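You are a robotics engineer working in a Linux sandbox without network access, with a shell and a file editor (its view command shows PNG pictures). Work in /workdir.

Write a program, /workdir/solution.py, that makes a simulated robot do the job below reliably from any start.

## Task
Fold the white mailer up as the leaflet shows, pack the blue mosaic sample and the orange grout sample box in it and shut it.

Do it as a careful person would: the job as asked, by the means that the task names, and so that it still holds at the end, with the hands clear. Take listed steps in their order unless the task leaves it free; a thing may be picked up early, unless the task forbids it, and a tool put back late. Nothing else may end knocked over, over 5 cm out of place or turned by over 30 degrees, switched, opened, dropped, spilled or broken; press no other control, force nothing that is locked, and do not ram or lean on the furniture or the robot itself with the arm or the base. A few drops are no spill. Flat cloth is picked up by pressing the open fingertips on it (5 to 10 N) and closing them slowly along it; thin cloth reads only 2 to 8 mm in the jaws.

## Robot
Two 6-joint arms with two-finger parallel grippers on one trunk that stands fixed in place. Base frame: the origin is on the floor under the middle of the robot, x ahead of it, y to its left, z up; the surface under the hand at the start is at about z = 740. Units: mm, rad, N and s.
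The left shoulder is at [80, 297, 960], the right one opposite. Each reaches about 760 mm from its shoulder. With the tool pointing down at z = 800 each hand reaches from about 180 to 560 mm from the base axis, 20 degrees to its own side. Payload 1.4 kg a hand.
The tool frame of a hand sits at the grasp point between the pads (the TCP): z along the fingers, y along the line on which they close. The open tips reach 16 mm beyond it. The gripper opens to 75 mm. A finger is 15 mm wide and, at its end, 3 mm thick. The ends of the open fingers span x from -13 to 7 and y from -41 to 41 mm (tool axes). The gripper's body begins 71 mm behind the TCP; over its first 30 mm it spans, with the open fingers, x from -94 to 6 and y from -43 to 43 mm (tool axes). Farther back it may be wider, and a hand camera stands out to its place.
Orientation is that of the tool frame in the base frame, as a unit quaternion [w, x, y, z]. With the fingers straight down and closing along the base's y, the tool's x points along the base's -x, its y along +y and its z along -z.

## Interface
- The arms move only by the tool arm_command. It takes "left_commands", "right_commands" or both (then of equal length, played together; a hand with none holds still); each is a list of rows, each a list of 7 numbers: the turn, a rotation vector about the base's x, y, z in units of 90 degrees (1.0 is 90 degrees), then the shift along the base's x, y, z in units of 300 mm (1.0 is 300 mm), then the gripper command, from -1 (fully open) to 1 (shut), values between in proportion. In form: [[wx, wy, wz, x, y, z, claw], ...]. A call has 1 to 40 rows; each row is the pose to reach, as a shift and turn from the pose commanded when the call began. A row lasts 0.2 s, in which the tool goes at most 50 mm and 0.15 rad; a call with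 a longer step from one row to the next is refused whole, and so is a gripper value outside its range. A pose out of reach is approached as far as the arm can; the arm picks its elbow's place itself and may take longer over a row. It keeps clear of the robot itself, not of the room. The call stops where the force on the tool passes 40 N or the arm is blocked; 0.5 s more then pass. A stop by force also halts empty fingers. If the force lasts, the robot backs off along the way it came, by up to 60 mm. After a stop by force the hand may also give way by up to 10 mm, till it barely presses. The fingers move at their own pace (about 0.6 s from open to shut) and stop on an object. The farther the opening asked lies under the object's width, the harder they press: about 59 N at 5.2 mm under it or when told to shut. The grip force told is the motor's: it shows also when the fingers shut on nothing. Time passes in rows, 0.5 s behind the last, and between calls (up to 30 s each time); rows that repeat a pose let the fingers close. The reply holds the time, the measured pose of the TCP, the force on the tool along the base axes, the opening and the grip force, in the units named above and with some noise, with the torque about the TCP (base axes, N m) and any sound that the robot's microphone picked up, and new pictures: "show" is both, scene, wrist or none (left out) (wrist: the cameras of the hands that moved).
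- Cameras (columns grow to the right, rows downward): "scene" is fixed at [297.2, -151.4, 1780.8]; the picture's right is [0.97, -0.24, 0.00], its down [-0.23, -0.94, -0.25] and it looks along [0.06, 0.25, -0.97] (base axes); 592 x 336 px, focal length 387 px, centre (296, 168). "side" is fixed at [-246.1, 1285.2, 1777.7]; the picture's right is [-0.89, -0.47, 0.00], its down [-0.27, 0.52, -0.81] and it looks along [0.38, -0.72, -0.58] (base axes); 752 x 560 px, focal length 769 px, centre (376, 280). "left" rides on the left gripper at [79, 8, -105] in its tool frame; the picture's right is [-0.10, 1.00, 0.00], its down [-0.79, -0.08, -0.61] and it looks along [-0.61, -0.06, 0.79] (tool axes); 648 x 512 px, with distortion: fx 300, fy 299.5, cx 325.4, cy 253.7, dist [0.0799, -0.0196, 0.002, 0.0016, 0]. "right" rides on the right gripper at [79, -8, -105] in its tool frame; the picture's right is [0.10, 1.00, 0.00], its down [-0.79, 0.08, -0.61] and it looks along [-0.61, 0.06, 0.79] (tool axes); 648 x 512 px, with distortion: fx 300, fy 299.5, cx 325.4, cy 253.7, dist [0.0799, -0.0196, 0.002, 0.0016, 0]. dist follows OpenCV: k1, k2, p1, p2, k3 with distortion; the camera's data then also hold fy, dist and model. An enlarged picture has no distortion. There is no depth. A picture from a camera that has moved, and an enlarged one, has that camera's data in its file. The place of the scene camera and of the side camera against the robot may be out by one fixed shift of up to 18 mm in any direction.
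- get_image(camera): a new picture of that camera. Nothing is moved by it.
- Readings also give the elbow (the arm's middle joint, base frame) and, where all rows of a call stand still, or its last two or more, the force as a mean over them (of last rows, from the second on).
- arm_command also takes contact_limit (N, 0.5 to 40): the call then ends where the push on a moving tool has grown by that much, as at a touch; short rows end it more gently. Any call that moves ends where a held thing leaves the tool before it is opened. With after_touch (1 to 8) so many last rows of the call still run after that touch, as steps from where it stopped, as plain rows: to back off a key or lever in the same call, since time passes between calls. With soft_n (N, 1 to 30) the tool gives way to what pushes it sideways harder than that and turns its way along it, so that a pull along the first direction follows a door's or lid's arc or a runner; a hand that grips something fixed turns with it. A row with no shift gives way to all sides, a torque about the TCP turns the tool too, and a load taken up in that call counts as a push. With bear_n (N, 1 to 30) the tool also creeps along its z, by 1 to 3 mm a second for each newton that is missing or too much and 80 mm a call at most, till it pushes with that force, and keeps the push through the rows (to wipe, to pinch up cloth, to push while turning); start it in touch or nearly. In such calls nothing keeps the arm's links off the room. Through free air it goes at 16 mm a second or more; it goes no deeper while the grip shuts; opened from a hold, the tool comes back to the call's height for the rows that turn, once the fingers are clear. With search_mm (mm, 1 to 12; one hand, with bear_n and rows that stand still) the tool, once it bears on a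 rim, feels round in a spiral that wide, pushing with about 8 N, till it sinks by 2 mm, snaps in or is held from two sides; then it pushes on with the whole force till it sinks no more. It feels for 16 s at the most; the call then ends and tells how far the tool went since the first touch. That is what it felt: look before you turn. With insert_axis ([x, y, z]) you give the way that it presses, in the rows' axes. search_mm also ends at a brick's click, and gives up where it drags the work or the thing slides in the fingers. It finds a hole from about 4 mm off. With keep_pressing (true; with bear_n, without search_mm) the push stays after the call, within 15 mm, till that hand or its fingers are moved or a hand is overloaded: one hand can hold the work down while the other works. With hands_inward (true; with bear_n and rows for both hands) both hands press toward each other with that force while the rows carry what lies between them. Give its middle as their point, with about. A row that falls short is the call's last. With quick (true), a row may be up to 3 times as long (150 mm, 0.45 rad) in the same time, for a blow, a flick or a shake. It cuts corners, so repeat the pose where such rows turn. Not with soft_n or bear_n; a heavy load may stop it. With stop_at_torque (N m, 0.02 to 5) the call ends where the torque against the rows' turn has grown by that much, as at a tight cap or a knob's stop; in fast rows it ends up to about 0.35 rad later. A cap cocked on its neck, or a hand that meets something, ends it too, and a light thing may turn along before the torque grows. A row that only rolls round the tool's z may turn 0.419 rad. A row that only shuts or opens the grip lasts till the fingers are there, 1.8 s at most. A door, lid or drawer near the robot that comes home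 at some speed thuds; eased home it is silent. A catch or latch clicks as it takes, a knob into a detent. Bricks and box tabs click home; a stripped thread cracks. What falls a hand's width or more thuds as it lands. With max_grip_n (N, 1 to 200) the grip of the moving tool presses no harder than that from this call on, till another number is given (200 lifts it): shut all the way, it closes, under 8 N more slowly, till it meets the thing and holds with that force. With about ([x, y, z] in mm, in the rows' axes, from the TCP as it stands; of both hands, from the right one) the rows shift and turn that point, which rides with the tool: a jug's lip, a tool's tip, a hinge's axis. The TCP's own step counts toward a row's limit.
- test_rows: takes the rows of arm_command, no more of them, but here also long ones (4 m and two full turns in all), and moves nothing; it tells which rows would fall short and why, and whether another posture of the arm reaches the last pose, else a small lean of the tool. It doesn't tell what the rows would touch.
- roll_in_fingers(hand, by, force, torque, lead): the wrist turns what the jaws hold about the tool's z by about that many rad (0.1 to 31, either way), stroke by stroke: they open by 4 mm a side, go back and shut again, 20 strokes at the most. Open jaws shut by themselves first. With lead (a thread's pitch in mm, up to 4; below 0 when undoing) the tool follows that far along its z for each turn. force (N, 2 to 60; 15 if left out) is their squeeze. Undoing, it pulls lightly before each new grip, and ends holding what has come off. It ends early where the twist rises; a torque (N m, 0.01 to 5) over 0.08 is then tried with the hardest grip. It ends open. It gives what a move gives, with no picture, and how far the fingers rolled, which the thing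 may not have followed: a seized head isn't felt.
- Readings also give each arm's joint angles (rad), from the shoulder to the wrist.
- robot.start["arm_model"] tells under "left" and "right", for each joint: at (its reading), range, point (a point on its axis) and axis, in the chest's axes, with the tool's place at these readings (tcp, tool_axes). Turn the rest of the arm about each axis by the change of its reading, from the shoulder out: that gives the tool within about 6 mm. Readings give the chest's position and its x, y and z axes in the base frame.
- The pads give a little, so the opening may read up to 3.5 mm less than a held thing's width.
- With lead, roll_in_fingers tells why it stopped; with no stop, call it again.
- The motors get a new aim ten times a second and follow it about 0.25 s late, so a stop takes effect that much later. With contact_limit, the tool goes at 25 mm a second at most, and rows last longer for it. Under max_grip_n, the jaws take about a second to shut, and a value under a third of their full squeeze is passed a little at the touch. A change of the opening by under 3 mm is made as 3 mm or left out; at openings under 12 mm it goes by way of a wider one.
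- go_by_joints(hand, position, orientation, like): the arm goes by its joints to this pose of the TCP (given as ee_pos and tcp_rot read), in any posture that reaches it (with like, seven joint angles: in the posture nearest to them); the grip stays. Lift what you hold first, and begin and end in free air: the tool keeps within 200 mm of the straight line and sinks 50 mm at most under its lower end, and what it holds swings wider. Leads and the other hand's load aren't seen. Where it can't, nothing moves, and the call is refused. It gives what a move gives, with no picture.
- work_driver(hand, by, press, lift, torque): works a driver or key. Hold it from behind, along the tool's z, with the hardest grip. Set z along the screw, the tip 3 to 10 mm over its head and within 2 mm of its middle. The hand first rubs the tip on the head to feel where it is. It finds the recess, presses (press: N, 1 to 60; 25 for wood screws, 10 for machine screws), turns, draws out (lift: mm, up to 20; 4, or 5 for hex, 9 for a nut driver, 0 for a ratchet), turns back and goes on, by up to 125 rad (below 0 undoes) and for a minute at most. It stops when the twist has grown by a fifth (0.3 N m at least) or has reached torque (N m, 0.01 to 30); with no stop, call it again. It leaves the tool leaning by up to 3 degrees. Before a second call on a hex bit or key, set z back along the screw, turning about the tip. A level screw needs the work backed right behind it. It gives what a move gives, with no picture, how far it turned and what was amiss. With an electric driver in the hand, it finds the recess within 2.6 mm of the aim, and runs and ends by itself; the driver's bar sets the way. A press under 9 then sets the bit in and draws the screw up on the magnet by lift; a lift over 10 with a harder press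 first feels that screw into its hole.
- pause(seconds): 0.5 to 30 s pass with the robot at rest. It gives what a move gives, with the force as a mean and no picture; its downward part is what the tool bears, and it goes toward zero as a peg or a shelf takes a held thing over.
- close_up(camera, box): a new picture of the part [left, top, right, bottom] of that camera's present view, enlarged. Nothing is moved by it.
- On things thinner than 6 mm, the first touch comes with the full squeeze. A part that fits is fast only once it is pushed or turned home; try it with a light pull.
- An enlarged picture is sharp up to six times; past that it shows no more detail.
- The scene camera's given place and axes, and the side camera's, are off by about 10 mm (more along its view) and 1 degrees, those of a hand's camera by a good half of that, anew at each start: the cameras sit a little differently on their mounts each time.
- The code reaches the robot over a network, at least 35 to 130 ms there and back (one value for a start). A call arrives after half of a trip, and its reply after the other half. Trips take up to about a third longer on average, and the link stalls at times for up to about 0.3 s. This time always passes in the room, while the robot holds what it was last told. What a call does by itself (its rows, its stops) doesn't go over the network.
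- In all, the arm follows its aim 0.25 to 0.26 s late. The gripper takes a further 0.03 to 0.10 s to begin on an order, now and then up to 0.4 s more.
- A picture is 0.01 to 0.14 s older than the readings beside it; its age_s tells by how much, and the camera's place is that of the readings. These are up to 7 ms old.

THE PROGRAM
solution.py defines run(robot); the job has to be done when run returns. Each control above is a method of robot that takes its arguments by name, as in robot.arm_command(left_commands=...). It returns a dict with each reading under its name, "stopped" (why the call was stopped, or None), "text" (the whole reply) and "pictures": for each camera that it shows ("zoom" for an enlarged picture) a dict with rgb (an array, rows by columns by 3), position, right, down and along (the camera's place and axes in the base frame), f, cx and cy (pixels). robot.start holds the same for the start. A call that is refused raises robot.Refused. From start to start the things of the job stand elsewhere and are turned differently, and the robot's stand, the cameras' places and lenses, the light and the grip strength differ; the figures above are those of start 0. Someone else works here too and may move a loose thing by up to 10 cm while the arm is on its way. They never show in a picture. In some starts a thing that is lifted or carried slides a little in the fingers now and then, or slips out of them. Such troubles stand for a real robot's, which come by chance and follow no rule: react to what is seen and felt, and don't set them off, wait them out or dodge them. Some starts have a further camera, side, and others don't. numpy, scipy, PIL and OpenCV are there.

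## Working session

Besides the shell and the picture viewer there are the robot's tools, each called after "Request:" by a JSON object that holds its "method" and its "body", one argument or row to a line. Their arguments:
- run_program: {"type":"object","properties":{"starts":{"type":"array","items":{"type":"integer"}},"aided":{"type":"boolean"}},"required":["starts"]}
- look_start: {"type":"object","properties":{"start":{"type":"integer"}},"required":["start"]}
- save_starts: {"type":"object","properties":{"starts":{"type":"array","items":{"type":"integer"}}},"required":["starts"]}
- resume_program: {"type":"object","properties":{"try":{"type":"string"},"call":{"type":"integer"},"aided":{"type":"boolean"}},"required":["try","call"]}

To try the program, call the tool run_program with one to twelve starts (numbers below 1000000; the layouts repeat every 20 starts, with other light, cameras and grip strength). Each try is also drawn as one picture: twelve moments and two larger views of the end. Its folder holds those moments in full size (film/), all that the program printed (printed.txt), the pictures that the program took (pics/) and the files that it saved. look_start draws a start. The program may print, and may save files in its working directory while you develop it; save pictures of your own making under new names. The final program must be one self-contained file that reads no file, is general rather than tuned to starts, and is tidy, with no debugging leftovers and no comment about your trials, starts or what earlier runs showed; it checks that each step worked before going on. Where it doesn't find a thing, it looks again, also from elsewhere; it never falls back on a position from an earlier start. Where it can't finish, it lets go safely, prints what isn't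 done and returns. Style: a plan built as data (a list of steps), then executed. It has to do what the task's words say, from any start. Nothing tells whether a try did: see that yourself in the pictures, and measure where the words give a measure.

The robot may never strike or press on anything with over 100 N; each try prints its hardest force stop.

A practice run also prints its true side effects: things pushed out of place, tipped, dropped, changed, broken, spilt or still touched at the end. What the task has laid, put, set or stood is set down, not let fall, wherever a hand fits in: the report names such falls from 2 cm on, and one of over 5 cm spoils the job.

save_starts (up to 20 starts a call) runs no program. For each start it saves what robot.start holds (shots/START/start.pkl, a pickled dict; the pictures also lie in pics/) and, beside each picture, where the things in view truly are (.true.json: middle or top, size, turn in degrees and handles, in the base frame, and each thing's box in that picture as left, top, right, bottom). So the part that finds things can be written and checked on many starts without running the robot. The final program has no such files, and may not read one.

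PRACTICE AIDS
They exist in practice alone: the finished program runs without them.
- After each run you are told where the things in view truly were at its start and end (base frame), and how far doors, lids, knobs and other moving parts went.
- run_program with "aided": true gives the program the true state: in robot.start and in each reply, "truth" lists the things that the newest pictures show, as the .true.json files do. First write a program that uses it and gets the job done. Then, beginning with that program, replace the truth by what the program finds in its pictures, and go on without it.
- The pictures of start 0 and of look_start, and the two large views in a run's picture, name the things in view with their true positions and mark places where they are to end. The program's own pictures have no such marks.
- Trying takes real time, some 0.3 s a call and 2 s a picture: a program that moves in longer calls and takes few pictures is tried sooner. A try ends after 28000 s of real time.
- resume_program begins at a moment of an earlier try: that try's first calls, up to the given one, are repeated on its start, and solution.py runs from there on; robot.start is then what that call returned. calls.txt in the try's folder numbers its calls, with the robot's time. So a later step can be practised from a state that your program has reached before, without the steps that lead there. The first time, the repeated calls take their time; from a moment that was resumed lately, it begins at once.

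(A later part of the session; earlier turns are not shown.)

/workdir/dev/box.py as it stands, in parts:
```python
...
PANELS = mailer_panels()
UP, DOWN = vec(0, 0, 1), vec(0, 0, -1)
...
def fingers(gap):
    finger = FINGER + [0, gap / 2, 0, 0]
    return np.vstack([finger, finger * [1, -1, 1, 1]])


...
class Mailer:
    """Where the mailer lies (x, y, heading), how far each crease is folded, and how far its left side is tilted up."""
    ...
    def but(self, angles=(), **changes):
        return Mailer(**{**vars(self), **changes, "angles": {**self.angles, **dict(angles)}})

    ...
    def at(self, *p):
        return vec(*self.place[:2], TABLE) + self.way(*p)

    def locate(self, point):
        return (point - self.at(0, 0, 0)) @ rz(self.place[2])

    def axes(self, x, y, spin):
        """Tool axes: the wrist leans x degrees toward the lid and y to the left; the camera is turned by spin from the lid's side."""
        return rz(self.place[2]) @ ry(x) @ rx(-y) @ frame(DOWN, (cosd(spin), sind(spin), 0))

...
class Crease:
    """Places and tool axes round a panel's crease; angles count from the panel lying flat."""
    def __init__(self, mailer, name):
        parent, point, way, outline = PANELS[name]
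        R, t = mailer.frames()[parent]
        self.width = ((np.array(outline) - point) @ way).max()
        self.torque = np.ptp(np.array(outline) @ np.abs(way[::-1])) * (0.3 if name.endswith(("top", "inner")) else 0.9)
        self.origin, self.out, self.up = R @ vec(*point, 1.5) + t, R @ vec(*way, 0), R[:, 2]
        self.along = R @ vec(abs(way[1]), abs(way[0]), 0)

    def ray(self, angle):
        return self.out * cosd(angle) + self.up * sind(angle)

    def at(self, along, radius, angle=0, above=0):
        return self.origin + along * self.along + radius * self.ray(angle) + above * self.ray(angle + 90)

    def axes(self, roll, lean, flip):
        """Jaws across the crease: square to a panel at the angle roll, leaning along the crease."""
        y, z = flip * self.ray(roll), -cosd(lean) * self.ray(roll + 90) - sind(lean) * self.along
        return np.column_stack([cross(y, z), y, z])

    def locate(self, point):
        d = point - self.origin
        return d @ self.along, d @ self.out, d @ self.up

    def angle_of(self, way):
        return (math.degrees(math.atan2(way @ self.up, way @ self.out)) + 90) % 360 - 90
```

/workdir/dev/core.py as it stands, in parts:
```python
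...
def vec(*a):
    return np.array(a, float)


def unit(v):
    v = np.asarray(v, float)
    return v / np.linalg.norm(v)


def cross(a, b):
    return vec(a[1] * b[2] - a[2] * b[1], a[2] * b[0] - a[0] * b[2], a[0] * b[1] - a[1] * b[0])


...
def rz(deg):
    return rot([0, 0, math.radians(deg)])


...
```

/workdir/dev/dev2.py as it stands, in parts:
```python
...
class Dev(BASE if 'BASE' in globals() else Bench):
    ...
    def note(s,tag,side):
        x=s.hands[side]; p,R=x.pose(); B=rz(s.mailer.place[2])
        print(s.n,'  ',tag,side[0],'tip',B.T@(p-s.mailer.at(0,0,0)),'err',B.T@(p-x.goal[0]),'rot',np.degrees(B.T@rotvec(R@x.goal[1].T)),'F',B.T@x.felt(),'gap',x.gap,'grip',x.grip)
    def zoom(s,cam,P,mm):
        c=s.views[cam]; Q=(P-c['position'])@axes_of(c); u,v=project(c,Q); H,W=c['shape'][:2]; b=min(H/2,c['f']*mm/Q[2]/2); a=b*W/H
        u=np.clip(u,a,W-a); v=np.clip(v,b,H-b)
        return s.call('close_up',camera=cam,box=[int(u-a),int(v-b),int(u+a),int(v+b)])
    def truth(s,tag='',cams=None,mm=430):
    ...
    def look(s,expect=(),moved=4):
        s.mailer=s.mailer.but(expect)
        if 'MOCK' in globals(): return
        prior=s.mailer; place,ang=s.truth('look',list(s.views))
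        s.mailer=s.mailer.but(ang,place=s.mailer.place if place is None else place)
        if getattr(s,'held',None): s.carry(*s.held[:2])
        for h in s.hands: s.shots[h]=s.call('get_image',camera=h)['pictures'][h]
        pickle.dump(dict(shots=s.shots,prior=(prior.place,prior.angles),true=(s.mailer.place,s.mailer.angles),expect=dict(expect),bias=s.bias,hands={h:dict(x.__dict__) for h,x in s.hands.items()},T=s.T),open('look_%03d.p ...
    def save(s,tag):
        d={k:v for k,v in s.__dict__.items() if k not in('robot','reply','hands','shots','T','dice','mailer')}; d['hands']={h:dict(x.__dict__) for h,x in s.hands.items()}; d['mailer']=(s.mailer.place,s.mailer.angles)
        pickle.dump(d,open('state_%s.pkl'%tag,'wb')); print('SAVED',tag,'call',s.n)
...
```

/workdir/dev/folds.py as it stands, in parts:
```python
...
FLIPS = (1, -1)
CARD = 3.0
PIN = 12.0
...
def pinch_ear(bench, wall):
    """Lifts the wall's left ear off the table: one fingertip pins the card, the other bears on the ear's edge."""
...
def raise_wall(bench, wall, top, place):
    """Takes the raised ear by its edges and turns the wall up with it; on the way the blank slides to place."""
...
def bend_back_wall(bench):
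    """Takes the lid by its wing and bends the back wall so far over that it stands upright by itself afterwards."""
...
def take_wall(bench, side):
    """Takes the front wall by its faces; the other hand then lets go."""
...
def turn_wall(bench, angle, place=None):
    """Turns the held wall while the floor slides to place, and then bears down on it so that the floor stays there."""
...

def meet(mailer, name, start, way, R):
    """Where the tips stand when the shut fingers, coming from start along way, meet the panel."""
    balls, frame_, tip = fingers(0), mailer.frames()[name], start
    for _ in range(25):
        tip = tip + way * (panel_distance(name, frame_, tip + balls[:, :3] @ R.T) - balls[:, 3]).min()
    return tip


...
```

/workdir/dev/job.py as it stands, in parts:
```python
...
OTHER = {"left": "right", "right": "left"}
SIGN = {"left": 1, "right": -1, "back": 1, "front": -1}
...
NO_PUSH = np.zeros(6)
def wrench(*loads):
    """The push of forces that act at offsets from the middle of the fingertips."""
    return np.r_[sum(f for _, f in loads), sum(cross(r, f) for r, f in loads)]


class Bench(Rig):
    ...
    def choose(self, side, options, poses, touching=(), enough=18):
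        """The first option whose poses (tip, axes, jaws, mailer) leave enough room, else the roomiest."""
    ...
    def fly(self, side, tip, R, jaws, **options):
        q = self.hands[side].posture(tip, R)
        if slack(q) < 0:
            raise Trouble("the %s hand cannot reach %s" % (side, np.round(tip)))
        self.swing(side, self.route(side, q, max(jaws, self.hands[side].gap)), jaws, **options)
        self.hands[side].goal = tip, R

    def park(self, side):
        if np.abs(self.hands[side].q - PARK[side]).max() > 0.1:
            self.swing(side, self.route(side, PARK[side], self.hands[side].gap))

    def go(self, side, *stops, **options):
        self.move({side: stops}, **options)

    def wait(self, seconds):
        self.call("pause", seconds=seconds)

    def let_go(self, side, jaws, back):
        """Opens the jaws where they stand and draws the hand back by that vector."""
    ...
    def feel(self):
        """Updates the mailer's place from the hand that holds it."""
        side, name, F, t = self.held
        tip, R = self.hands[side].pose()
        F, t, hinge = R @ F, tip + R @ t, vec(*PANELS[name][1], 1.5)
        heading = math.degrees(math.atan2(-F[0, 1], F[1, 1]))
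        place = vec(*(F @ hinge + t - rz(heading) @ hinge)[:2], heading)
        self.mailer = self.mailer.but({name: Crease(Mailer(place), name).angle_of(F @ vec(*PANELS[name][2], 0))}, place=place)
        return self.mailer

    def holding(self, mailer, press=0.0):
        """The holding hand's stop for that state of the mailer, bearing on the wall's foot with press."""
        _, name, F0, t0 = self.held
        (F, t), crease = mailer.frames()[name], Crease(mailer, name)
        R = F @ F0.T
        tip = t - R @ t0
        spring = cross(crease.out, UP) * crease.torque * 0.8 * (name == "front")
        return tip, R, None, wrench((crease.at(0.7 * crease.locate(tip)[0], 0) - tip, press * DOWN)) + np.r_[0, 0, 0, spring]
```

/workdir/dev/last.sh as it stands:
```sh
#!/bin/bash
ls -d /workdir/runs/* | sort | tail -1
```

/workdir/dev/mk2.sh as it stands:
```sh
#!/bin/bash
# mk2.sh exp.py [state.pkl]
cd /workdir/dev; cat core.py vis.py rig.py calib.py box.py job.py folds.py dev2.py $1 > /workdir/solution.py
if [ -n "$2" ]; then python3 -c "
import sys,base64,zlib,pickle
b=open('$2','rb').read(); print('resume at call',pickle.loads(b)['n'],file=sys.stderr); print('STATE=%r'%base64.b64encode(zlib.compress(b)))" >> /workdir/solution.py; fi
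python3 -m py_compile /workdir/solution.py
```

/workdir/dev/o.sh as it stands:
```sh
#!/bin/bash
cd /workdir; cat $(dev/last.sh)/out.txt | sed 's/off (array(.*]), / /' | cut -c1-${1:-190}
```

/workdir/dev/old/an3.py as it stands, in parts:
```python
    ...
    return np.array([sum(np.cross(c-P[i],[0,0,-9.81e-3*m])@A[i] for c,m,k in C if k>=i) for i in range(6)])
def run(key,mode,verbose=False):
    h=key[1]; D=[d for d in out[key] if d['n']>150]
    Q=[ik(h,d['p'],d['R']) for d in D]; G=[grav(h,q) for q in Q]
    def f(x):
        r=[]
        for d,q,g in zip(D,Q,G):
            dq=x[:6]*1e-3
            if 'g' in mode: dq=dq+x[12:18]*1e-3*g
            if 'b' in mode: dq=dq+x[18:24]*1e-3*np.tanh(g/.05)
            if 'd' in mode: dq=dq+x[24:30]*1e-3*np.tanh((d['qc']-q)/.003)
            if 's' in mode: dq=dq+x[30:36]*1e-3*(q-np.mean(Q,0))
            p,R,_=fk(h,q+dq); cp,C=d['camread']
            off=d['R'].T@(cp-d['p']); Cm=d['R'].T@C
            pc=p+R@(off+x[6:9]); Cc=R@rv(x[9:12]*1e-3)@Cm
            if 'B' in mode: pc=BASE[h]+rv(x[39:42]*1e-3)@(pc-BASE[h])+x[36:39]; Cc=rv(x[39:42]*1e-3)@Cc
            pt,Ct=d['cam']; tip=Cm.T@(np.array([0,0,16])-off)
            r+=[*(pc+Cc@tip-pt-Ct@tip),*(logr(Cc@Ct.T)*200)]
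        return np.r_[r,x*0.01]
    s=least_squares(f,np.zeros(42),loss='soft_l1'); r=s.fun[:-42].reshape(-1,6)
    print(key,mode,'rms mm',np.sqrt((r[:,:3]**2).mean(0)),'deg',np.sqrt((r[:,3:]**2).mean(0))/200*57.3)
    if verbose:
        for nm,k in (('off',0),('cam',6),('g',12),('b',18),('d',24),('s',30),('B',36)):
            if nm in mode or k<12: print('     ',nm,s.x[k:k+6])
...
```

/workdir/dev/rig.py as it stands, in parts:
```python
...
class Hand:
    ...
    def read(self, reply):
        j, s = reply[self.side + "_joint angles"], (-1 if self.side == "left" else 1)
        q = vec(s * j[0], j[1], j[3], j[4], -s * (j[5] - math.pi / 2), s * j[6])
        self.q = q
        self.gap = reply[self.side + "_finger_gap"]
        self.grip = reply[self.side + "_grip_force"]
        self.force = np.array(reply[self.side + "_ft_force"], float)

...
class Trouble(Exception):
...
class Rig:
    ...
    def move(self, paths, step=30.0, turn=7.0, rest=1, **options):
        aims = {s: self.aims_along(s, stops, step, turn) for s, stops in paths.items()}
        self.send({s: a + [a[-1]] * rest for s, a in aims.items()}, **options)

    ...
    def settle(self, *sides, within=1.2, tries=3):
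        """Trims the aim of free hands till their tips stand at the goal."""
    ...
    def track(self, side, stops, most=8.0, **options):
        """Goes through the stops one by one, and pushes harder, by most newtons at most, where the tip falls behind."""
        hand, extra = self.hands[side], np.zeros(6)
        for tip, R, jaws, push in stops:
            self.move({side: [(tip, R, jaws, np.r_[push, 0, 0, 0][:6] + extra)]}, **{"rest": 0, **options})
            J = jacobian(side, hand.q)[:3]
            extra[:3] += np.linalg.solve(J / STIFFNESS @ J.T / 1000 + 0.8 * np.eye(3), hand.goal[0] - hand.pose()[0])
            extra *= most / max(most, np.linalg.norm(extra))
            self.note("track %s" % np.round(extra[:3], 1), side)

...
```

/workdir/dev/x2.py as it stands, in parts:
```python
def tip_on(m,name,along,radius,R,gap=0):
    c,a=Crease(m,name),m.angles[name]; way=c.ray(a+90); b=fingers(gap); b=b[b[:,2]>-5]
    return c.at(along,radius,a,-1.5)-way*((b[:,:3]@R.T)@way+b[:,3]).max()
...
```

```bash
cd /workdir/dev; cp folds.py old/folds6.py; python3 - <<'E'
s=open('folds.py').read()
s=s[:s.index('def meet(')]
s+='''def tip_on(mailer, name, along, radius, R):
    """Where the shut fingertips stand when they touch the panel's outer face there."""
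    crease, angle = Crease(mailer, name), mailer.angles[name]
    way, balls = crease.ray(angle + 90), fingers(0)
    balls = balls[balls[:, 2] > -5]
    return crease.at(along, radius, angle, -CARD / 2) - way * (balls[:, :3] @ R.T @ way + balls[:, 3]).max()


def folding(mailer, name, lever):
    """The force that folds the panel on, at that distance from its crease."""
    crease, angle = Crease(mailer, name), mailer.angles[name]
    return crease.ray(angle + 90) * crease.stiffness * (0.4 * max(angle, 0) + 17) / lever


EAR_LEANS = {"left back ear": {0: (-10, 32, 247), 105: (-15, 30, 247), 150: (-42, 30, 247)},
             "left front ear": {0: (12, 30, 265)},
             "right back ear": {10: (-15, -45, 157), 60: (-42, -45, 135), 120: (-45, -42, 135), 150: (-45, -32, 118)},
             "right front ear": {0: (-15, -30, 135), 100: (-15, -30, 135), 135: (0, -30, 157)}}


def fold_ear(bench, side, wall):
    """Pushes an ear in by its foot, so far that it springs back only to square."""
    mailer, name = bench.feel(), "%s %s ear" % (side, wall)
    first, leans = mailer.angles[name], EAR_LEANS[name]

    def stop(angle, *change):
        stage = mailer.but({name: angle})
        R = mailer.axes(*[np.interp(angle, list(leans), lean) + c for lean, c in zip(zip(*leans.values()), change)])
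        height = np.interp(angle, (0, 95, 148), (17, 27, 14))
        return tip_on(stage, name, SIGN[wall] * (64 + height), 42, R), R, 0, folding(stage, name, 42), stage

    def entry(*change):
        tip, R = stop(first, *change)[:2]
        tip = tip - 11 * Crease(mailer, name).ray(first + 90)
        return tip - 50 * R[:, 2], tip, R

    angles = [first + 10, 35, 60, 85, 105, 120, 135, 147]
    change = bench.choose(side, product((0, 7, -7), (0, 7, -7), (0, 12, -12)), lambda *change: [
        (tip, R, 0, stage) for tip, R, _, _, stage in (stop(a, *change) for a in angles[::-1])]
        + [(tip, entry(*change)[2], 0, mailer) for tip in entry(*change)[:2]], (name,), 14)
    above, behind, R = entry(*change)
    bench.fly(side, above, R, 0)
    bench.go(side, (behind,), step=20, rest=0)
    bench.track(side, [stop(a, *change)[:4] for a in angles], 2, step=12)
    bench.truth("ear", ["scene"])
    bench.wait(5)
    bench.go(side, *[(*stop(a, *change)[:3], NO_PUSH) for a in (130, 110, 92)], step=12, rest=0)
    bench.let_go(side, 0, -75 * stop(92, *change)[1][:, 2])
    bench.look({name: 88})
    if bench.mailer.angles[name] < 72:
        raise Trouble("the %s does not stay in" % name)


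def roll_side(bench, side):
    """Gets under the tilted side and sweeps it up; then one finger backs the outer wall and the other rolls the inner wall in."""
    holder, hand, s = OTHER[side], bench.hands[side], SIGN[side]
    parts = outer, top, inner, *_ = [side + " " + name for name in ("outer", "top", "inner", "front ear", "back ear")]

    def stop(rise, curl, along, lean, flip):
        stage = bench.mailer.but({outer: rise, top: curl / 2, inner: curl / 2}, tilt=0)
        crease = Crease(stage, outer)
        upper = Crease(stage, inner).at(along, 41, curl / 2, -3.5)
        if curl < 50:
            roll, gap, backing = -56, np.interp(rise, (30, 80), (0, 70)), 0
            force = unit(folding(stage, inner, 1)) * np.linalg.norm(folding(stage, outer, 100))
        else:
            _, out, up = crease.locate(upper)
            span = vec(3 - out, max(0, up - 38))
            roll, gap = -math.degrees(math.atan2(span[1], span[0])), np.linalg.norm(span) - CARD
            force, backing = folding(stage, inner, 46), np.interp(curl, (50, 140), (1.5, 5))
        half = crease.ray(roll) * (gap + CARD) / 2
        return upper + half, crease.axes(roll, lean, flip), gap, wrench((-half, force), (half, -backing * crease.out)), stage

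    def entry(along, lean, flip):
        crease = Crease(bench.mailer, outer)
        return [(crease.at(along, out, 0, up), crease.axes(-56, lean, flip), 0) for out, up in ((155, 35), (145, 9), (112, 9))]

    course = [(rise, 0.3 * rise) for rise in (15, 28, 41, 54, 66, 78, 90)] + [(90, curl) for curl in (40, 55, 70, 85, 100, 115, 130, 145, 160)]
    flat = bench.feel()
    bench.go(holder, bench.holding(flat), bench.holding(flat.but(tilt=8 * s)), step=5, turn=2)
    bench.settle(holder)
    flat = bench.feel()
    option = bench.choose(side, product((-8, 0), (-27, -33, -21), FLIPS), lambda *option: [(*pose, flat) for pose in entry(*option)] + [
        (tip, R, gap, stage) for tip, R, gap, _, stage in (stop(*key, *option) for key in course[::2])], parts, 14)
    bench.mailer = flat.but(tilt=8 * s)
    bench.fly(side, *entry(*option)[0])
    bench.go(side, *entry(*option)[1:], step=12, rest=0)
    bench.truth("under", ["scene"])
    bench.mailer = flat
    bench.move({holder: [bench.holding(flat), bench.holding(flat, PIN)], side: [(None, None, None, UP)]}, step=5, turn=2)
    bench.feel()
    bench.track(side, [stop(*key, *option)[:4] for key in course], 3, step=12)
    tip, R, _, _, bench.mailer = stop(90, 180, *option)
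    bench.go(side, (tip, R, 0, 2 * DOWN), step=5, rest=4, max_grip_n=200)
    bench.note("closed", side)
    bench.truth("closed")
'''
open('folds.py','w').write(s)
s=open('box.py').read()
s=s.replace('''self.torque = np.ptp(np.array(outline) @ np.abs(way[::-1])) * (0.3 if name.endswith(("top", "inner")) else 0.9)''','''self.stiffness = np.ptp(np.array(outline) @ np.abs(way[::-1])) * 0.0218''')
open('box.py','w').write(s)
s=open('job.py').read()
a=s.index('        F, t, hinge = R @ F'); b=s.index('    def holding')
s=s[:a]+'''        _, point, way, _ = PANELS[name]
        F, t, hinge, along = R @ F, tip + R @ t, vec(*point, 1.5), cross(UP, vec(*way, 0))
        heading = math.degrees(math.atan2(cross(along, F @ along)[2], along @ F @ along))
        place = vec(*(F @ hinge + t - rz(heading) @ hinge)[:2], heading)
        angle = Crease(Mailer(place), name).angle_of(F @ vec(*way, 0))
        self.mailer = self.mailer.but({name: angle} if name == "front" else {}, place=place)
        return self.mailer

'''+s[b:]
s=s.replace('crease.torque * 0.8 * (name == "front")','crease.stiffness * 40 * (name == "front")')
open('job.py','w').write(s)
s=open('rig.py').read()
s=s.replace('''            self.note("track %s" % np.round(extra[:3], 1), side)''','''            self.note("track %s" % np.round(extra[:3], 1), side); self.peek()''')
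open('rig.py','w').write(s)
s=open('dev2.py').read()
s=s.replace("    def zoom(s,","    verbose=False\n    def peek(s):\n        if s.verbose: s.truth('',['scene'])\n    def zoom(s,")
open('dev2.py','w').write(s)
E
cat > x1.py <<'E'
def exp(g):
    if 'STATE' not in globals():
        g.park('right')
        pinch_ear(g,'back'); raise_wall(g,'back',56,vec(438,275,-12)); g.save('a')
        bend_back_wall(g); g.save('b')
    g.park('right')
    pinch_ear(g,'front'); raise_wall(g,'front',42,vec(400,235,10)); g.save('c')
    take_wall(g,'right'); turn_wall(g,88,vec(395,225,0)); g.save('d')
    fold_ear(g,'left','back'); fold_ear(g,'left','front'); g.save('e')
    g.verbose=True
    roll_side(g,'left'); g.save('f')
E
./mk2.sh x1.py && python3 dry2.py -v 3 | grep -v track
```

```text
   choose left 34 ('reach', (0, 1))
6    squeeze l tip [ 89.9 130.    3.1] err [-0.1  0.  -0. ] rot [0. 0. 0.] F [-0.1  0.  -0.3] gap 66 grip 12
7    rolled l tip [ 89.8 124.4  23. ] err [-0.  0.  0.] rot [0. 0. 0.] F [-0.1  0.1 -0. ] gap 66 grip 12
   choose left 19 ('floor', (0, 1))
14    edge grip l tip [ 96.4 127.    4.5] err [-0.1  0.  -0. ] rot [0. 0. 0.] F [-0.1  0.1 -0.2] gap 55 grip 50
15    raised l tip [139.6 240.4  30.8] err [-0.  -0.  -0.1] rot [-0.  0. -0.] F [ 0.3  0.1 -0.3] gap 55 grip 50
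SAVED a call 15
   choose right 21 ('right wing', (-106, 103, -69))
18    wing grip r tip [ 117.  -106.    89.7] err [-0. -0. -0.] rot [-0.  0.  0.] F [-0.1 -0.1 -0.1] gap 2.5 grip 50
   choose left 19 ('lid', (-35, 15, 225))
23    bend 62 r tip [ 112.3 -106.    92.4] err [-0. -0. -0.] rot [-0.  0.  0.] F [-0.1 -0.1 -0.1] gap 2.5 grip 50
24    bend 75 r tip [  90.6 -106.1  100.9] err [-0.  -0.  -0.1] rot [-0.  0.  0.] F [-0.1 -0.1 -0.1] gap 2.5 grip 50
25    bend 90 r tip [  64.  -106.1  104.4] err [-0.  -0.  -0.1] rot [-0.  0.  0.] F [-0.1 -0.  -0.1] gap 2.5 grip 50
26    bend 104 r tip [  39.1 -106.1  101.3] err [-0.  -0.  -0.1] rot [-0.  0.  0.] F [-0.   0.  -0.1] gap 2.5 grip 50
30    bend 115 r tip [  20.5 -106.1   94.7] err [-0.  -0.  -0.1] rot [-0.  0.  0.] F [ 0.   0.1 -0.2] gap 2.5 grip 50
31    bend 127 r tip [   2.  -106.1   83.7] err [-0.  -0.  -0.1] rot [-0.  0.  0.] F [ 0.1  0.4 -0.2] gap 2.5 grip 50
32    bend 138 r tip [ -12.5 -106.    70.3] err [-0.  -0.  -0.1] rot [-0.  0.  0.] F [ 0.1  0.3 -0.2] gap 2.5 grip 50
33    bend 144 r tip [ -19.3 -106.    62. ] err [-0. -0. -0.] rot [-0.  0.  0.] F [ 0.1  0.2 -0.2] gap 2.5 grip 50
34    bend 149 r tip [ -24.3 -106.    54.5] err [-0. -0. -0.] rot [-0.  0. -0.] F [ 0.1  0.2 -0.1] gap 2.5 grip 50
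36    back r tip [  67.5 -106.1  104.2] err [-0.  -0.  -0.1] rot [-0.  0.  0.] F [-0.1 -0.  -0.1] gap 2.5 grip 50
SAVED b call 38
   choose left 33 ('lid', (0, 1))
44    squeeze l tip [-90.1 129.9   3.1] err [-0. -0. -0.] rot [-0.  0. -0.] F [-0.1 -0.  -0.3] gap 66 grip 12
45    rolled l tip [-90.1 124.3  22.9] err [-0.1 -0.  -0. ] rot [-0.  0. -0.] F [-0.1  0.  -0. ] gap 66 grip 12
   choose left 20 ('reach', (10, 1))
52    edge grip l tip [-96.5 127.    4.5] err [-0. -0. -0.] rot [-0.  0. -0.] F [-0.1 -0.1 -0.2] gap 55 grip 50
53    raised l tip [-155.1   38.9   26.6] err [-0. -0. -0.] rot [ 0. -0.  0.] F [-0.2 -0.1 -0.1] gap 55 grip 50
SAVED c call 53
   choose right 14 ('trunk', (-68, -50, 1))
56    face grip r tip [-89.5 -68.   26.9] err [-0.  -0.  -0.1] rot [-0.  0.  0.] F [ 0.3  0.3 -0.4] gap 2.5 grip 50
59    taken 45 shift 0.1 r tip [-89.4 -68.1  26.8] err [-0.  -0.  -0.1] rot [-0.  0.  0.] F [ 0.3  0.3 -0.4] gap 2.5 grip 50
61    pinned r tip [-65.2 -68.   37.3] err [0. 0. 0.] rot [-0.  0.  0.] F [-0.   0.  -0.1] gap 2.5 grip 50
SAVED d call 61
   choose left 14 ('left wing', (0, 7, -12))
   choose left 13 ('front', (-7, 0, -12))
SAVED e call 89
   choose left 19 ('table', (-8, -27, 1))
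110    closed l tip [-8.1 99.2 23.5] err [-0.1 -0.  -0. ] rot [-0.  0. -0.] F [ 0.1  0.  -0.6] gap 9 grip 50
SAVED f call 110
```

```bash
cd /workdir/dev; ./mk2.sh x1.py ../runs/054_start3/state_b.pkl
```

```text
resume at call 110
```

Request:
{"method": "resume_program", "body": {
  "try": "054_start3",
  "call": 110,
  "aided": true
}}

```text
start 3: the program ran to its end; ended at 334 s after 132 calls; force stops 0; side effects: sample mailer front is still touched; sample mailer left front ear is still touched; picture: runs/055_start3/film.png
truly, at the start (base frame, mm): white mailer middle [397.0, 145.0, 741.0], turned -91.0 degrees; blue mosaic sample middle [439.0, -185.0, 760.0], turned -83.0 degrees; white mailer inside top [401.0, 145.0, 743.0], turned -91.0 degrees; orange grout sample box middle [528.0, -176.0, 761.0], turned -88.0 degrees; white mailer front wall middle [302.0, 147.0, 741.0], turned to 0.0 degrees (shut 90.0, open 0.0); white mailer left front ear middle [305.0, 275.0, 741.0], turned to -0.0 degrees (shut 90.0, open 0.0); white mailer left outer wall middle [400.0, 280.0, 741.0], turned to 0.0 degrees (shut 90.0, open 0.0); white mailer left wall top middle [400.0, 314.0, 741.0], turned to 0.0 degrees (shut 90.0, open 0.0); white mailer back wall middle [493.0, 143.0, 741.0], turned to -0.0 degrees (shut 90.0, open 0.0); white mailer left back ear middle [494.0, 271.0, 741.0], turned to 0.0 degrees (shut 90.0, open 0.0); white mailer right front ear middle [300.0, 18.0, 741.0], turned to -0.0 degrees (shut 90.0, open 0.0); white mailer left inner wall middle [401.0, 349.0, 741.0], turned to 0.0 degrees (shut 90.0, open 0.0); white mailer right outer wall middle [394.0, 10.0, 741.0], turned to 0.0 degrees (shut 90.0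, open 0.0); blue work shorts middle [514.0, -368.0, 772.0], its own corners (two of the hem, then the upper outer ends) [[554.0, -320.0, 741.0], [444.0, -340.0, 741.0], [427.0, -317.0, 766.0], [557.0, -277.0, 745.0]], the middle of its top edge [429.0, -360.0, 785.0], 20% lying open; white mailer right wall top middle [393.0, -25.0, 741.0], turned to 0.0 degrees (shut 90.0, open 0.0); white mailer right back ear middle [489.0, 14.0, 741.0], turned to 0.0 degrees (shut 90.0, open 0.0)
truly, at the end (base frame, mm): white mailer middle [403.0, 217.0, 742.0], turned -93.0 degrees; blue mosaic sample middle [439.0, -185.0, 760.0], turned -83.0 degrees; white mailer inside top [407.0, 216.0, 743.0], turned -93.0 degrees; orange grout sample box middle [528.0, -176.0, 761.0], turned -88.0 degrees; white mailer left front ear middle [370.0, 318.0, 774.0], turned to 89.6 degrees (shut 90.0, open 0.0); white mailer right front ear middle [332.0, 91.0, 772.0], turned to 1.4 degrees (shut 90.0, open 0.0); white mailer left back ear middle [448.0, 318.0, 776.0], turned to 83.6 degrees (shut 90.0, open 0.0); white mailer left outer wall middle [409.0, 351.0, 742.0], turned to 0.8 degrees (shut 90.0, open 0.0); white mailer left wall top middle [411.0, 386.0, 742.0], turned to 0.6 degrees (shut 90.0, open 0.0); white mailer front wall middle [337.0, 220.0, 773.0], turned to 86.1 degrees (shut 90.0, open 0.0); white mailer right outer wall middle [397.0, 82.0, 742.0], turned to 0.6 degrees (shut 90.0, open 0.0); white mailer left inner wall middle [412.0, 420.0, 744.0], turned to 0.7 degrees (shut 90.0, open 0.0); white mailer right wall top middle [395.0, 47.0, 742.0], turned to 1.2 degrees (shut 90.0, open 0.0); white mailer left lid wing middle [492.0, 328.0, 867.0], turned to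 0.1 degrees (shut 90.0, open 0.0); white mailer back wall middle [472.0, 213.0, 773.0], turned to 81.0 degrees (shut 90.0, open 0.0); white mailer right inner wall middle [393.0, 13.0, 744.0], turned to 0.7 degrees (shut 90.0, open 0.0)
truly, parts that move: white mailer front wall turns from 90 (shut) to 0 (open) degrees: 0 at the start, -0.2 to 88.2 on the way, 86.1 at the end; white mailer left front ear turns from 90 (shut) to 0 (open) degrees: -0 at the start, -0 to 146.1 on the way, 89.6 at the end; white mailer left outer wall turns from 90 (shut) to 0 (open) degrees: 0 at the start, -1.1 to 1 on the way, 0.8 at the end; white mailer left wall top turns from 90 (shut) to 0 (open) degrees: 0 at the start, 0 to 0.9 on the way, 0.6 at the end; white mailer back wall turns from 90 (shut) to 0 (open) degrees: -0 at the start, -0.3 to 151.4 on the way, 81 at the end; white mailer left back ear turns from 90 (shut) to 0 (open) degrees: 0 at the start, -39.6 to 144 on the way, 83.6 at the end; white mailer right front ear turns from 90 (shut) to 0 (open) degrees: -0 at the start, -0 to 1.4 on the way, 1.4 at the end; white mailer left inner wall turns from 90 (shut) to 0 (open) degrees: 0 at the start, 0 to 1 on the way, 0.7 at the end
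```

```bash
cd /workdir/dev; ./o.sh 190 | sed 's/rot \[[^]]*\]//; s/ box \[/[/' | awk '!/track/ || f; /SAVED e/{f=1}'
```

```text
   choose left 25 ('lid', (0, 1))
126    squeeze l tip [-88.3 131.3   2.3] err [ 0.3  0.7 -1. ]  F [  0.2  -2.8 -19.8] gap 60.6 grip 8.5
127    rolled l tip [-87.5 125.5  21.9] err [ 0.4 -0.6  1.4]  F [  0.9  -4.6 -17.5] gap 59.0 grip 0.0
132 t=0 look[428.5 279.4 -10.2]  741.0, 0) B=86.9 LBE=-17.8 LFE=17.2
   choose left 20 ('left inner', (10, 1))
142    edge grip l tip [-97.3 128.7   4.9] err [-0.8  1.7  0.1]  F [-0.5  0.2 -2.2] gap 54.9 grip 45.8
145    raised l tip [-144.4   40.5   26.7] err [-0.5 -0.4 -0.7]  F [-2.6 -0.6 -1.9] gap 54.7 grip 45.4
147 t=0 look[404.5 236.4  11.7]  742.0, 1) B=84.5 F=44.0 LBE=-17.8 LFE=17.9
SAVED c call 149
   choose right 22 ('trunk', (-68, -50, 1))
152    face grip r tip [-90.3 -68.2  25.3] err [-0.4 -0.2 -1.2]  F [-1.  -1.1  0.8] gap 2.2 grip 58.6
155    taken 45 shift 2.3 r tip [-89.3 -69.8  22.1] err [-1.3 -1.6 -3.1]  F [-1.7 -1.4 -2.4] gap 2.2 grip 58.9
161    pinned r tip [-65.4 -68.1  30.8] err [0. 0. 0.]  F [-1.5 -3.8 -8.1] gap 2.2 grip 58.9
SAVED d call 161
   choose left 12 ('left front ear', (0, 0, -12))
172 t=0 ear[397.5 222.4  -1.2]  742.0, 0) B=79.3 F=87.7 LBE=144.0 LFE=14.1
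178 t=0 look[397.5 222.4  -1.1]  741.0, 0) F=87.7 LBE=83.7 LFE=14.1 RBE=-18.1
   choose left 13 ('left back ear', (0, -7, 12))
191 t=0 ear[397.5 221.4  -1.2]  742.0, 0) B=79.3 F=87.7 LBE=83.7 LFE=146.0 RBE=-18.1
197 t=0 look[397.5 221.4  -1.1]  741.0, 0) F=87.7 LBE=83.7 LFE=85.2 RBE=-18.1
SAVED e call 199
   choose left 18 ('table', (-8, -27, 1))
206 t=0 under[403.5 220.4  -1.3]  759.0, 7) B=80.2 F=86.5 LBE=83.7 LFE=85.2 RBE=-17.9 RO=2.3 RT=3.9
208    track [ 0.  -0.4 -1.2] l tip [ -6.4 211.8  34.3] err [1.6 0.6 5.3]  F [0.2 0.5 0.8] gap 0.0 grip 27.3
209 t=0 [403.5 221.4  -1.4]  742.0, 0) B=81.0 F=86.2 LBE=83.6 LFE=85.2 RBE=-17.9
210    track [ 0.3  0.6 -1.2] l tip [-10.4 195.1  56.4] err [-2.4 -5.3  1.3]  F [ 0.  -0.7  0.1] gap 0.0 grip 27.8
211 t=0 [403.5 221.4  -1.4]  742.0, 0) F=86.1 LBE=83.6 LFE=85.2 RBE=-17.9
212    track [-0.2  0.8 -0.5] l tip [ -6.4 188.4  68.5] err [ 1.6  0.6 -2.6]  F [ 0.5 -0.5 -0. ] gap 15.0 grip 0.0
213 t=0 [403.5 221.4  -1.4]  742.0, 0) F=86.1 LBE=83.6 LFE=85.2 RBE=-17.9
214    track [-0.2  1.1 -0.3] l tip [ -8.5 169.7  80. ] err [-0.5 -1.  -0.9]  F [ 0.4 -0.6  0. ] gap 33.9 grip 0.0
215 t=0 [403.5 222.4  -1.4]  742.0, 0) F=86.1 LBE=83.6 LFE=85.2 RBE=-17.9
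216    track [-0.1  1.   0.2] l tip [ -8.9 152.6  82.1] err [-0.9  0.9 -2.2]  F [ 1.  -1.  -0.2] gap 49.9 grip 0.0
217 t=0 [403.5 222.4  -1.4]  742.0, 0) F=86.1 LBE=83.6 LFE=85.2 RBE=-17.9
218    track [-0.   1.   0.3] l tip [ -8.5 131.1  81.2] err [-0.5  0.  -0.7]  F [ 1.4 -1.  -0.5] gap 67.0 grip 0.1
219 t=0 [403.5 222.4  -1.4]  742.0, 0) F=86.1 LBE=83.6 LFE=85.2 RBE=-17.9
220    track [0.1 0.8 0.5] l tip [ -8.7 107.2  77.8] err [-0.7  0.9 -1.3]  F [ 1.6 -1.4 -0.6] gap 70.1 grip 0.0
221 t=0 [403.5 222.4  -1.4]  742.0, 0) F=86.1 LBE=83.6 LFE=85.2 RBE=-17.9
222    track [0.2 0.6 0.9] l tip [-8.6 98.6 72.4] err [-0.6  1.3 -2.1]  F [ 1.5 -1.6 -0.7] gap 70.1 grip 0.0
223 t=0 [403.5 222.4  -1.4]  742.0, 0) B=81.0 F=86.1 LBE=83.6 LFE=85.2
224    track [0.  1.7 1. ] l tip [-9.  82.7 69.4] err [-1.  -4.4  1.1]  F [ 0.2 -1.6 -0.2] gap 65.9 grip 0.0
225 t=0 [403.5 222.4  -1.4]  742.0, 0) B=81.0 F=86.1 LBE=83.6 LFE=93.3
226    track [0.  2.5 1.6] l tip [-10.5  80.4  62.1] err [-2.5 -3.5 -1.5]  F [ 0.3 -1.  -1.3] gap 62.1 grip 0.0
227 t=0 [403.5 222.4  -1.4]  742.0, 0) B=81.0 F=86.1 LBE=83.6 LFE=92.6
228    track [0.2 2.5 1.6] l tip [-9.4 81.  57.7] err [-1.4 -0.9 -0.4]  F [ 0.7 -1.1 -1.7] gap 57.9 grip 0.1
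229 t=0 [403.5 222.4  -1.4]  742.0, 0) B=81.0 F=86.1 LBE=83.6 LFE=89.0
230    track [0.2 2.5 1.7] l tip [-10.3  79.2  51.1] err [-2.3 -2.1 -1.4]  F [ 0.6 -0.5 -1.5] gap 53.0 grip 0.0
231 t=0 [403.5 222.4  -1.4]  742.0, 0) B=81.0 F=86.1 LBE=83.6 LFE=89.1
232    track [0.5 2.5 1.3] l tip [-9.2 81.7 47.2] err [-1.2 -0.6  0.4]  F [ 1.4 -0.9 -3.3] gap 47.0 grip 0.0
233 t=0 [403.5 222.4  -1.4]  742.0, 0) B=81.0 F=86.1 LBE=83.6 LFE=87.6
234    track [0.6 2.6 0.7] l tip [-6.6 83.7 43.4] err [ 1.4 -0.8  1.8]  F [ 0.5 -0.1 -1.3] gap 40.2 grip 0.1
235 t=0 [403.5 222.4  -1.4]  742.0, 0) B=81.0 F=86.1 LBE=83.6 LFE=88.2
236    track [0.4 2.7 1. ] l tip [-8.  87.4 34.5] err [ 0.  -0.6 -0.5]  F [ 2.   0.3 -4.9] gap 33.1 grip 0.0
237 t=0 [403.5 222.4  -1.4]  741.0, 0) B=81.0 F=86.1 LBE=83.6 LFE=87.5
238    track [0.4 2.5 0.9] l tip [-6.8 93.3 29.1] err [1.2 0.9 0.7]  F [ 2.2  0.2 -4.9] gap 24.2 grip 0.1
239 t=0 [403.5 222.4  -1.4]  742.0, 0) B=81.0 F=86.1 LBE=83.6 LFE=86.9
240    closed l tip [ -5.5 101.2  28.9] err [2.5 1.9 5.4]  F [  3.4  -0.1 -10.5] gap 1.9 grip 58.7
242 t=0 closed[403.5 222.4  -1.4]  742.0, 0) B=81.0 F=86.1 LBE=83.6 LFE=89.6
SAVED f call 242
```

```bash
cd /workdir/dev
ls ../runs/055_start3/pics | sed -n '1,200p' | tr '\n' ' ' | cut -c1-1500; echo; sed -n '198,210p' ../runs/055_start3/calls.txt | cut -c1-160; cat mont.py
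```

```text
136_right.json 136_right.png 160_zoom.json 160_zoom.png 161_zoom.json 161_zoom.png 162_left.json 162_left.png 163_right.json 163_right.png 177_zoom.json 177_zoom.png 178_zoom.json 178_zoom.png 179_left.json 179_left.png 180_right.json 180_right.png 205_zoom.json 205_zoom.png 211_zoom.json 211_zoom.png 212_zoom.json 212_zoom.png 213_left.json 213_left.png 214_right.json 214_right.png 226_zoom.json 226_zoom.png 231_zoom.json 231_zoom.png 232_zoom.json 232_zoom.png 233_left.json 233_left.png 234_right.json 234_right.png 242_zoom.json 242_zoom.png 245_zoom.json 245_zoom.png 247_zoom.json 247_zoom.png 249_zoom.json 249_zoom.png 251_zoom.json 251_zoom.png 253_zoom.json 253_zoom.png 255_zoom.json 255_zoom.png 258_zoom.json 258_zoom.png 260_zoom.json 260_zoom.png 262_zoom.json 262_zoom.png 264_zoom.json 264_zoom.png 266_zoom.json 266_zoom.png 268_zoom.json 268_zoom.png 270_zoom.json 270_zoom.png 272_zoom.json 272_zoom.png 274_zoom.json 274_zoom.png 276_zoom.json 276_zoom.png 278_zoom.json 278_zoom.png 279_zoom.json 279_zoom.png 

198 300.4 s get_image
199 300.5 s get_image
200 303.1 s arm_command
201 304.1 s arm_command
202 305.1 s arm_command
203 306.0 s arm_command
204 309.9 s arm_command
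205 311.6 s arm_command
206 311.7 s close_up
207 314.1 s arm_command
208 315.3 s arm_command
209 315.4 s close_up
210 316.6 s arm_command
import sys,cv2,numpy as np,glob
# mont.py out cols width files...
out,cols,w=sys.argv[1],int(sys.argv[2]),int(sys.argv[3]); ims=[]
for f in sys.argv[4:]:
    im=cv2.imread(f); im=cv2.resize(im,(w,int(im.shape[0]*w/im.shape[1])),interpolation=cv2.INTER_AREA if w<im.shape[1] else cv2.INTER_CUBIC)
    cv2.putText(im,f.split('/')[-1][:-4],(4,14),0,0.45,(0,255,255),1); ims.append(im)
rows=[]
for i in range(0,len(ims),cols):
    r=ims[i:i+cols]; h=max(x.shape[0] for x in r); R=np.zeros((h,w*cols,3),np.uint8)
    for k,x in enumerate(r): R[:x.shape[0],k*w:k*w+w]=x
    rows.append(R)
cv2.imwrite(out,np.vstack(rows))
```

```bash
cd /workdir/runs/055_start3/pics; python3 /workdir/dev/mont.py /tmp/m.png 3 560 231_zoom.png 232_zoom.png 242_zoom.png 245_zoom.png 249_zoom.png 279_zoom.png; grep -n "^20[0-7] " ../out.txt | cut -c1-200; grep -h "under\|outer" ../../050_start3/out.txt | head
```

```text
39:206 t=0 under box [403.5 220.4  -1.3] off (array([ 3.3, -1.3, -0.3]), 759.0, 7) B=80.2 F=86.5 LBE=83.7 LFE=85.2 RBE=-17.9 RO=2.3 RT=3.9
169 t=0 outer box [401.5 203.4  -2.4] off (array([ 1.3, -1.7, -0.6]), 742.0, 0) B=25.3 F=69.7 LBE=87.6 LFE=88.7 LI=2.8 LO=87.9 LT=4.2
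236 t=0 outer box [379.5 274.4   0.4] off (array([-0.4, -0. , -0.1]), 742.0, 0) B=25.3 F=68.0 LBE=60.9 LFE=61.2 LO=16.4 RBE=88.5 RFE=89.1 RI=2.6 RO=88.8 RT=4.0
```

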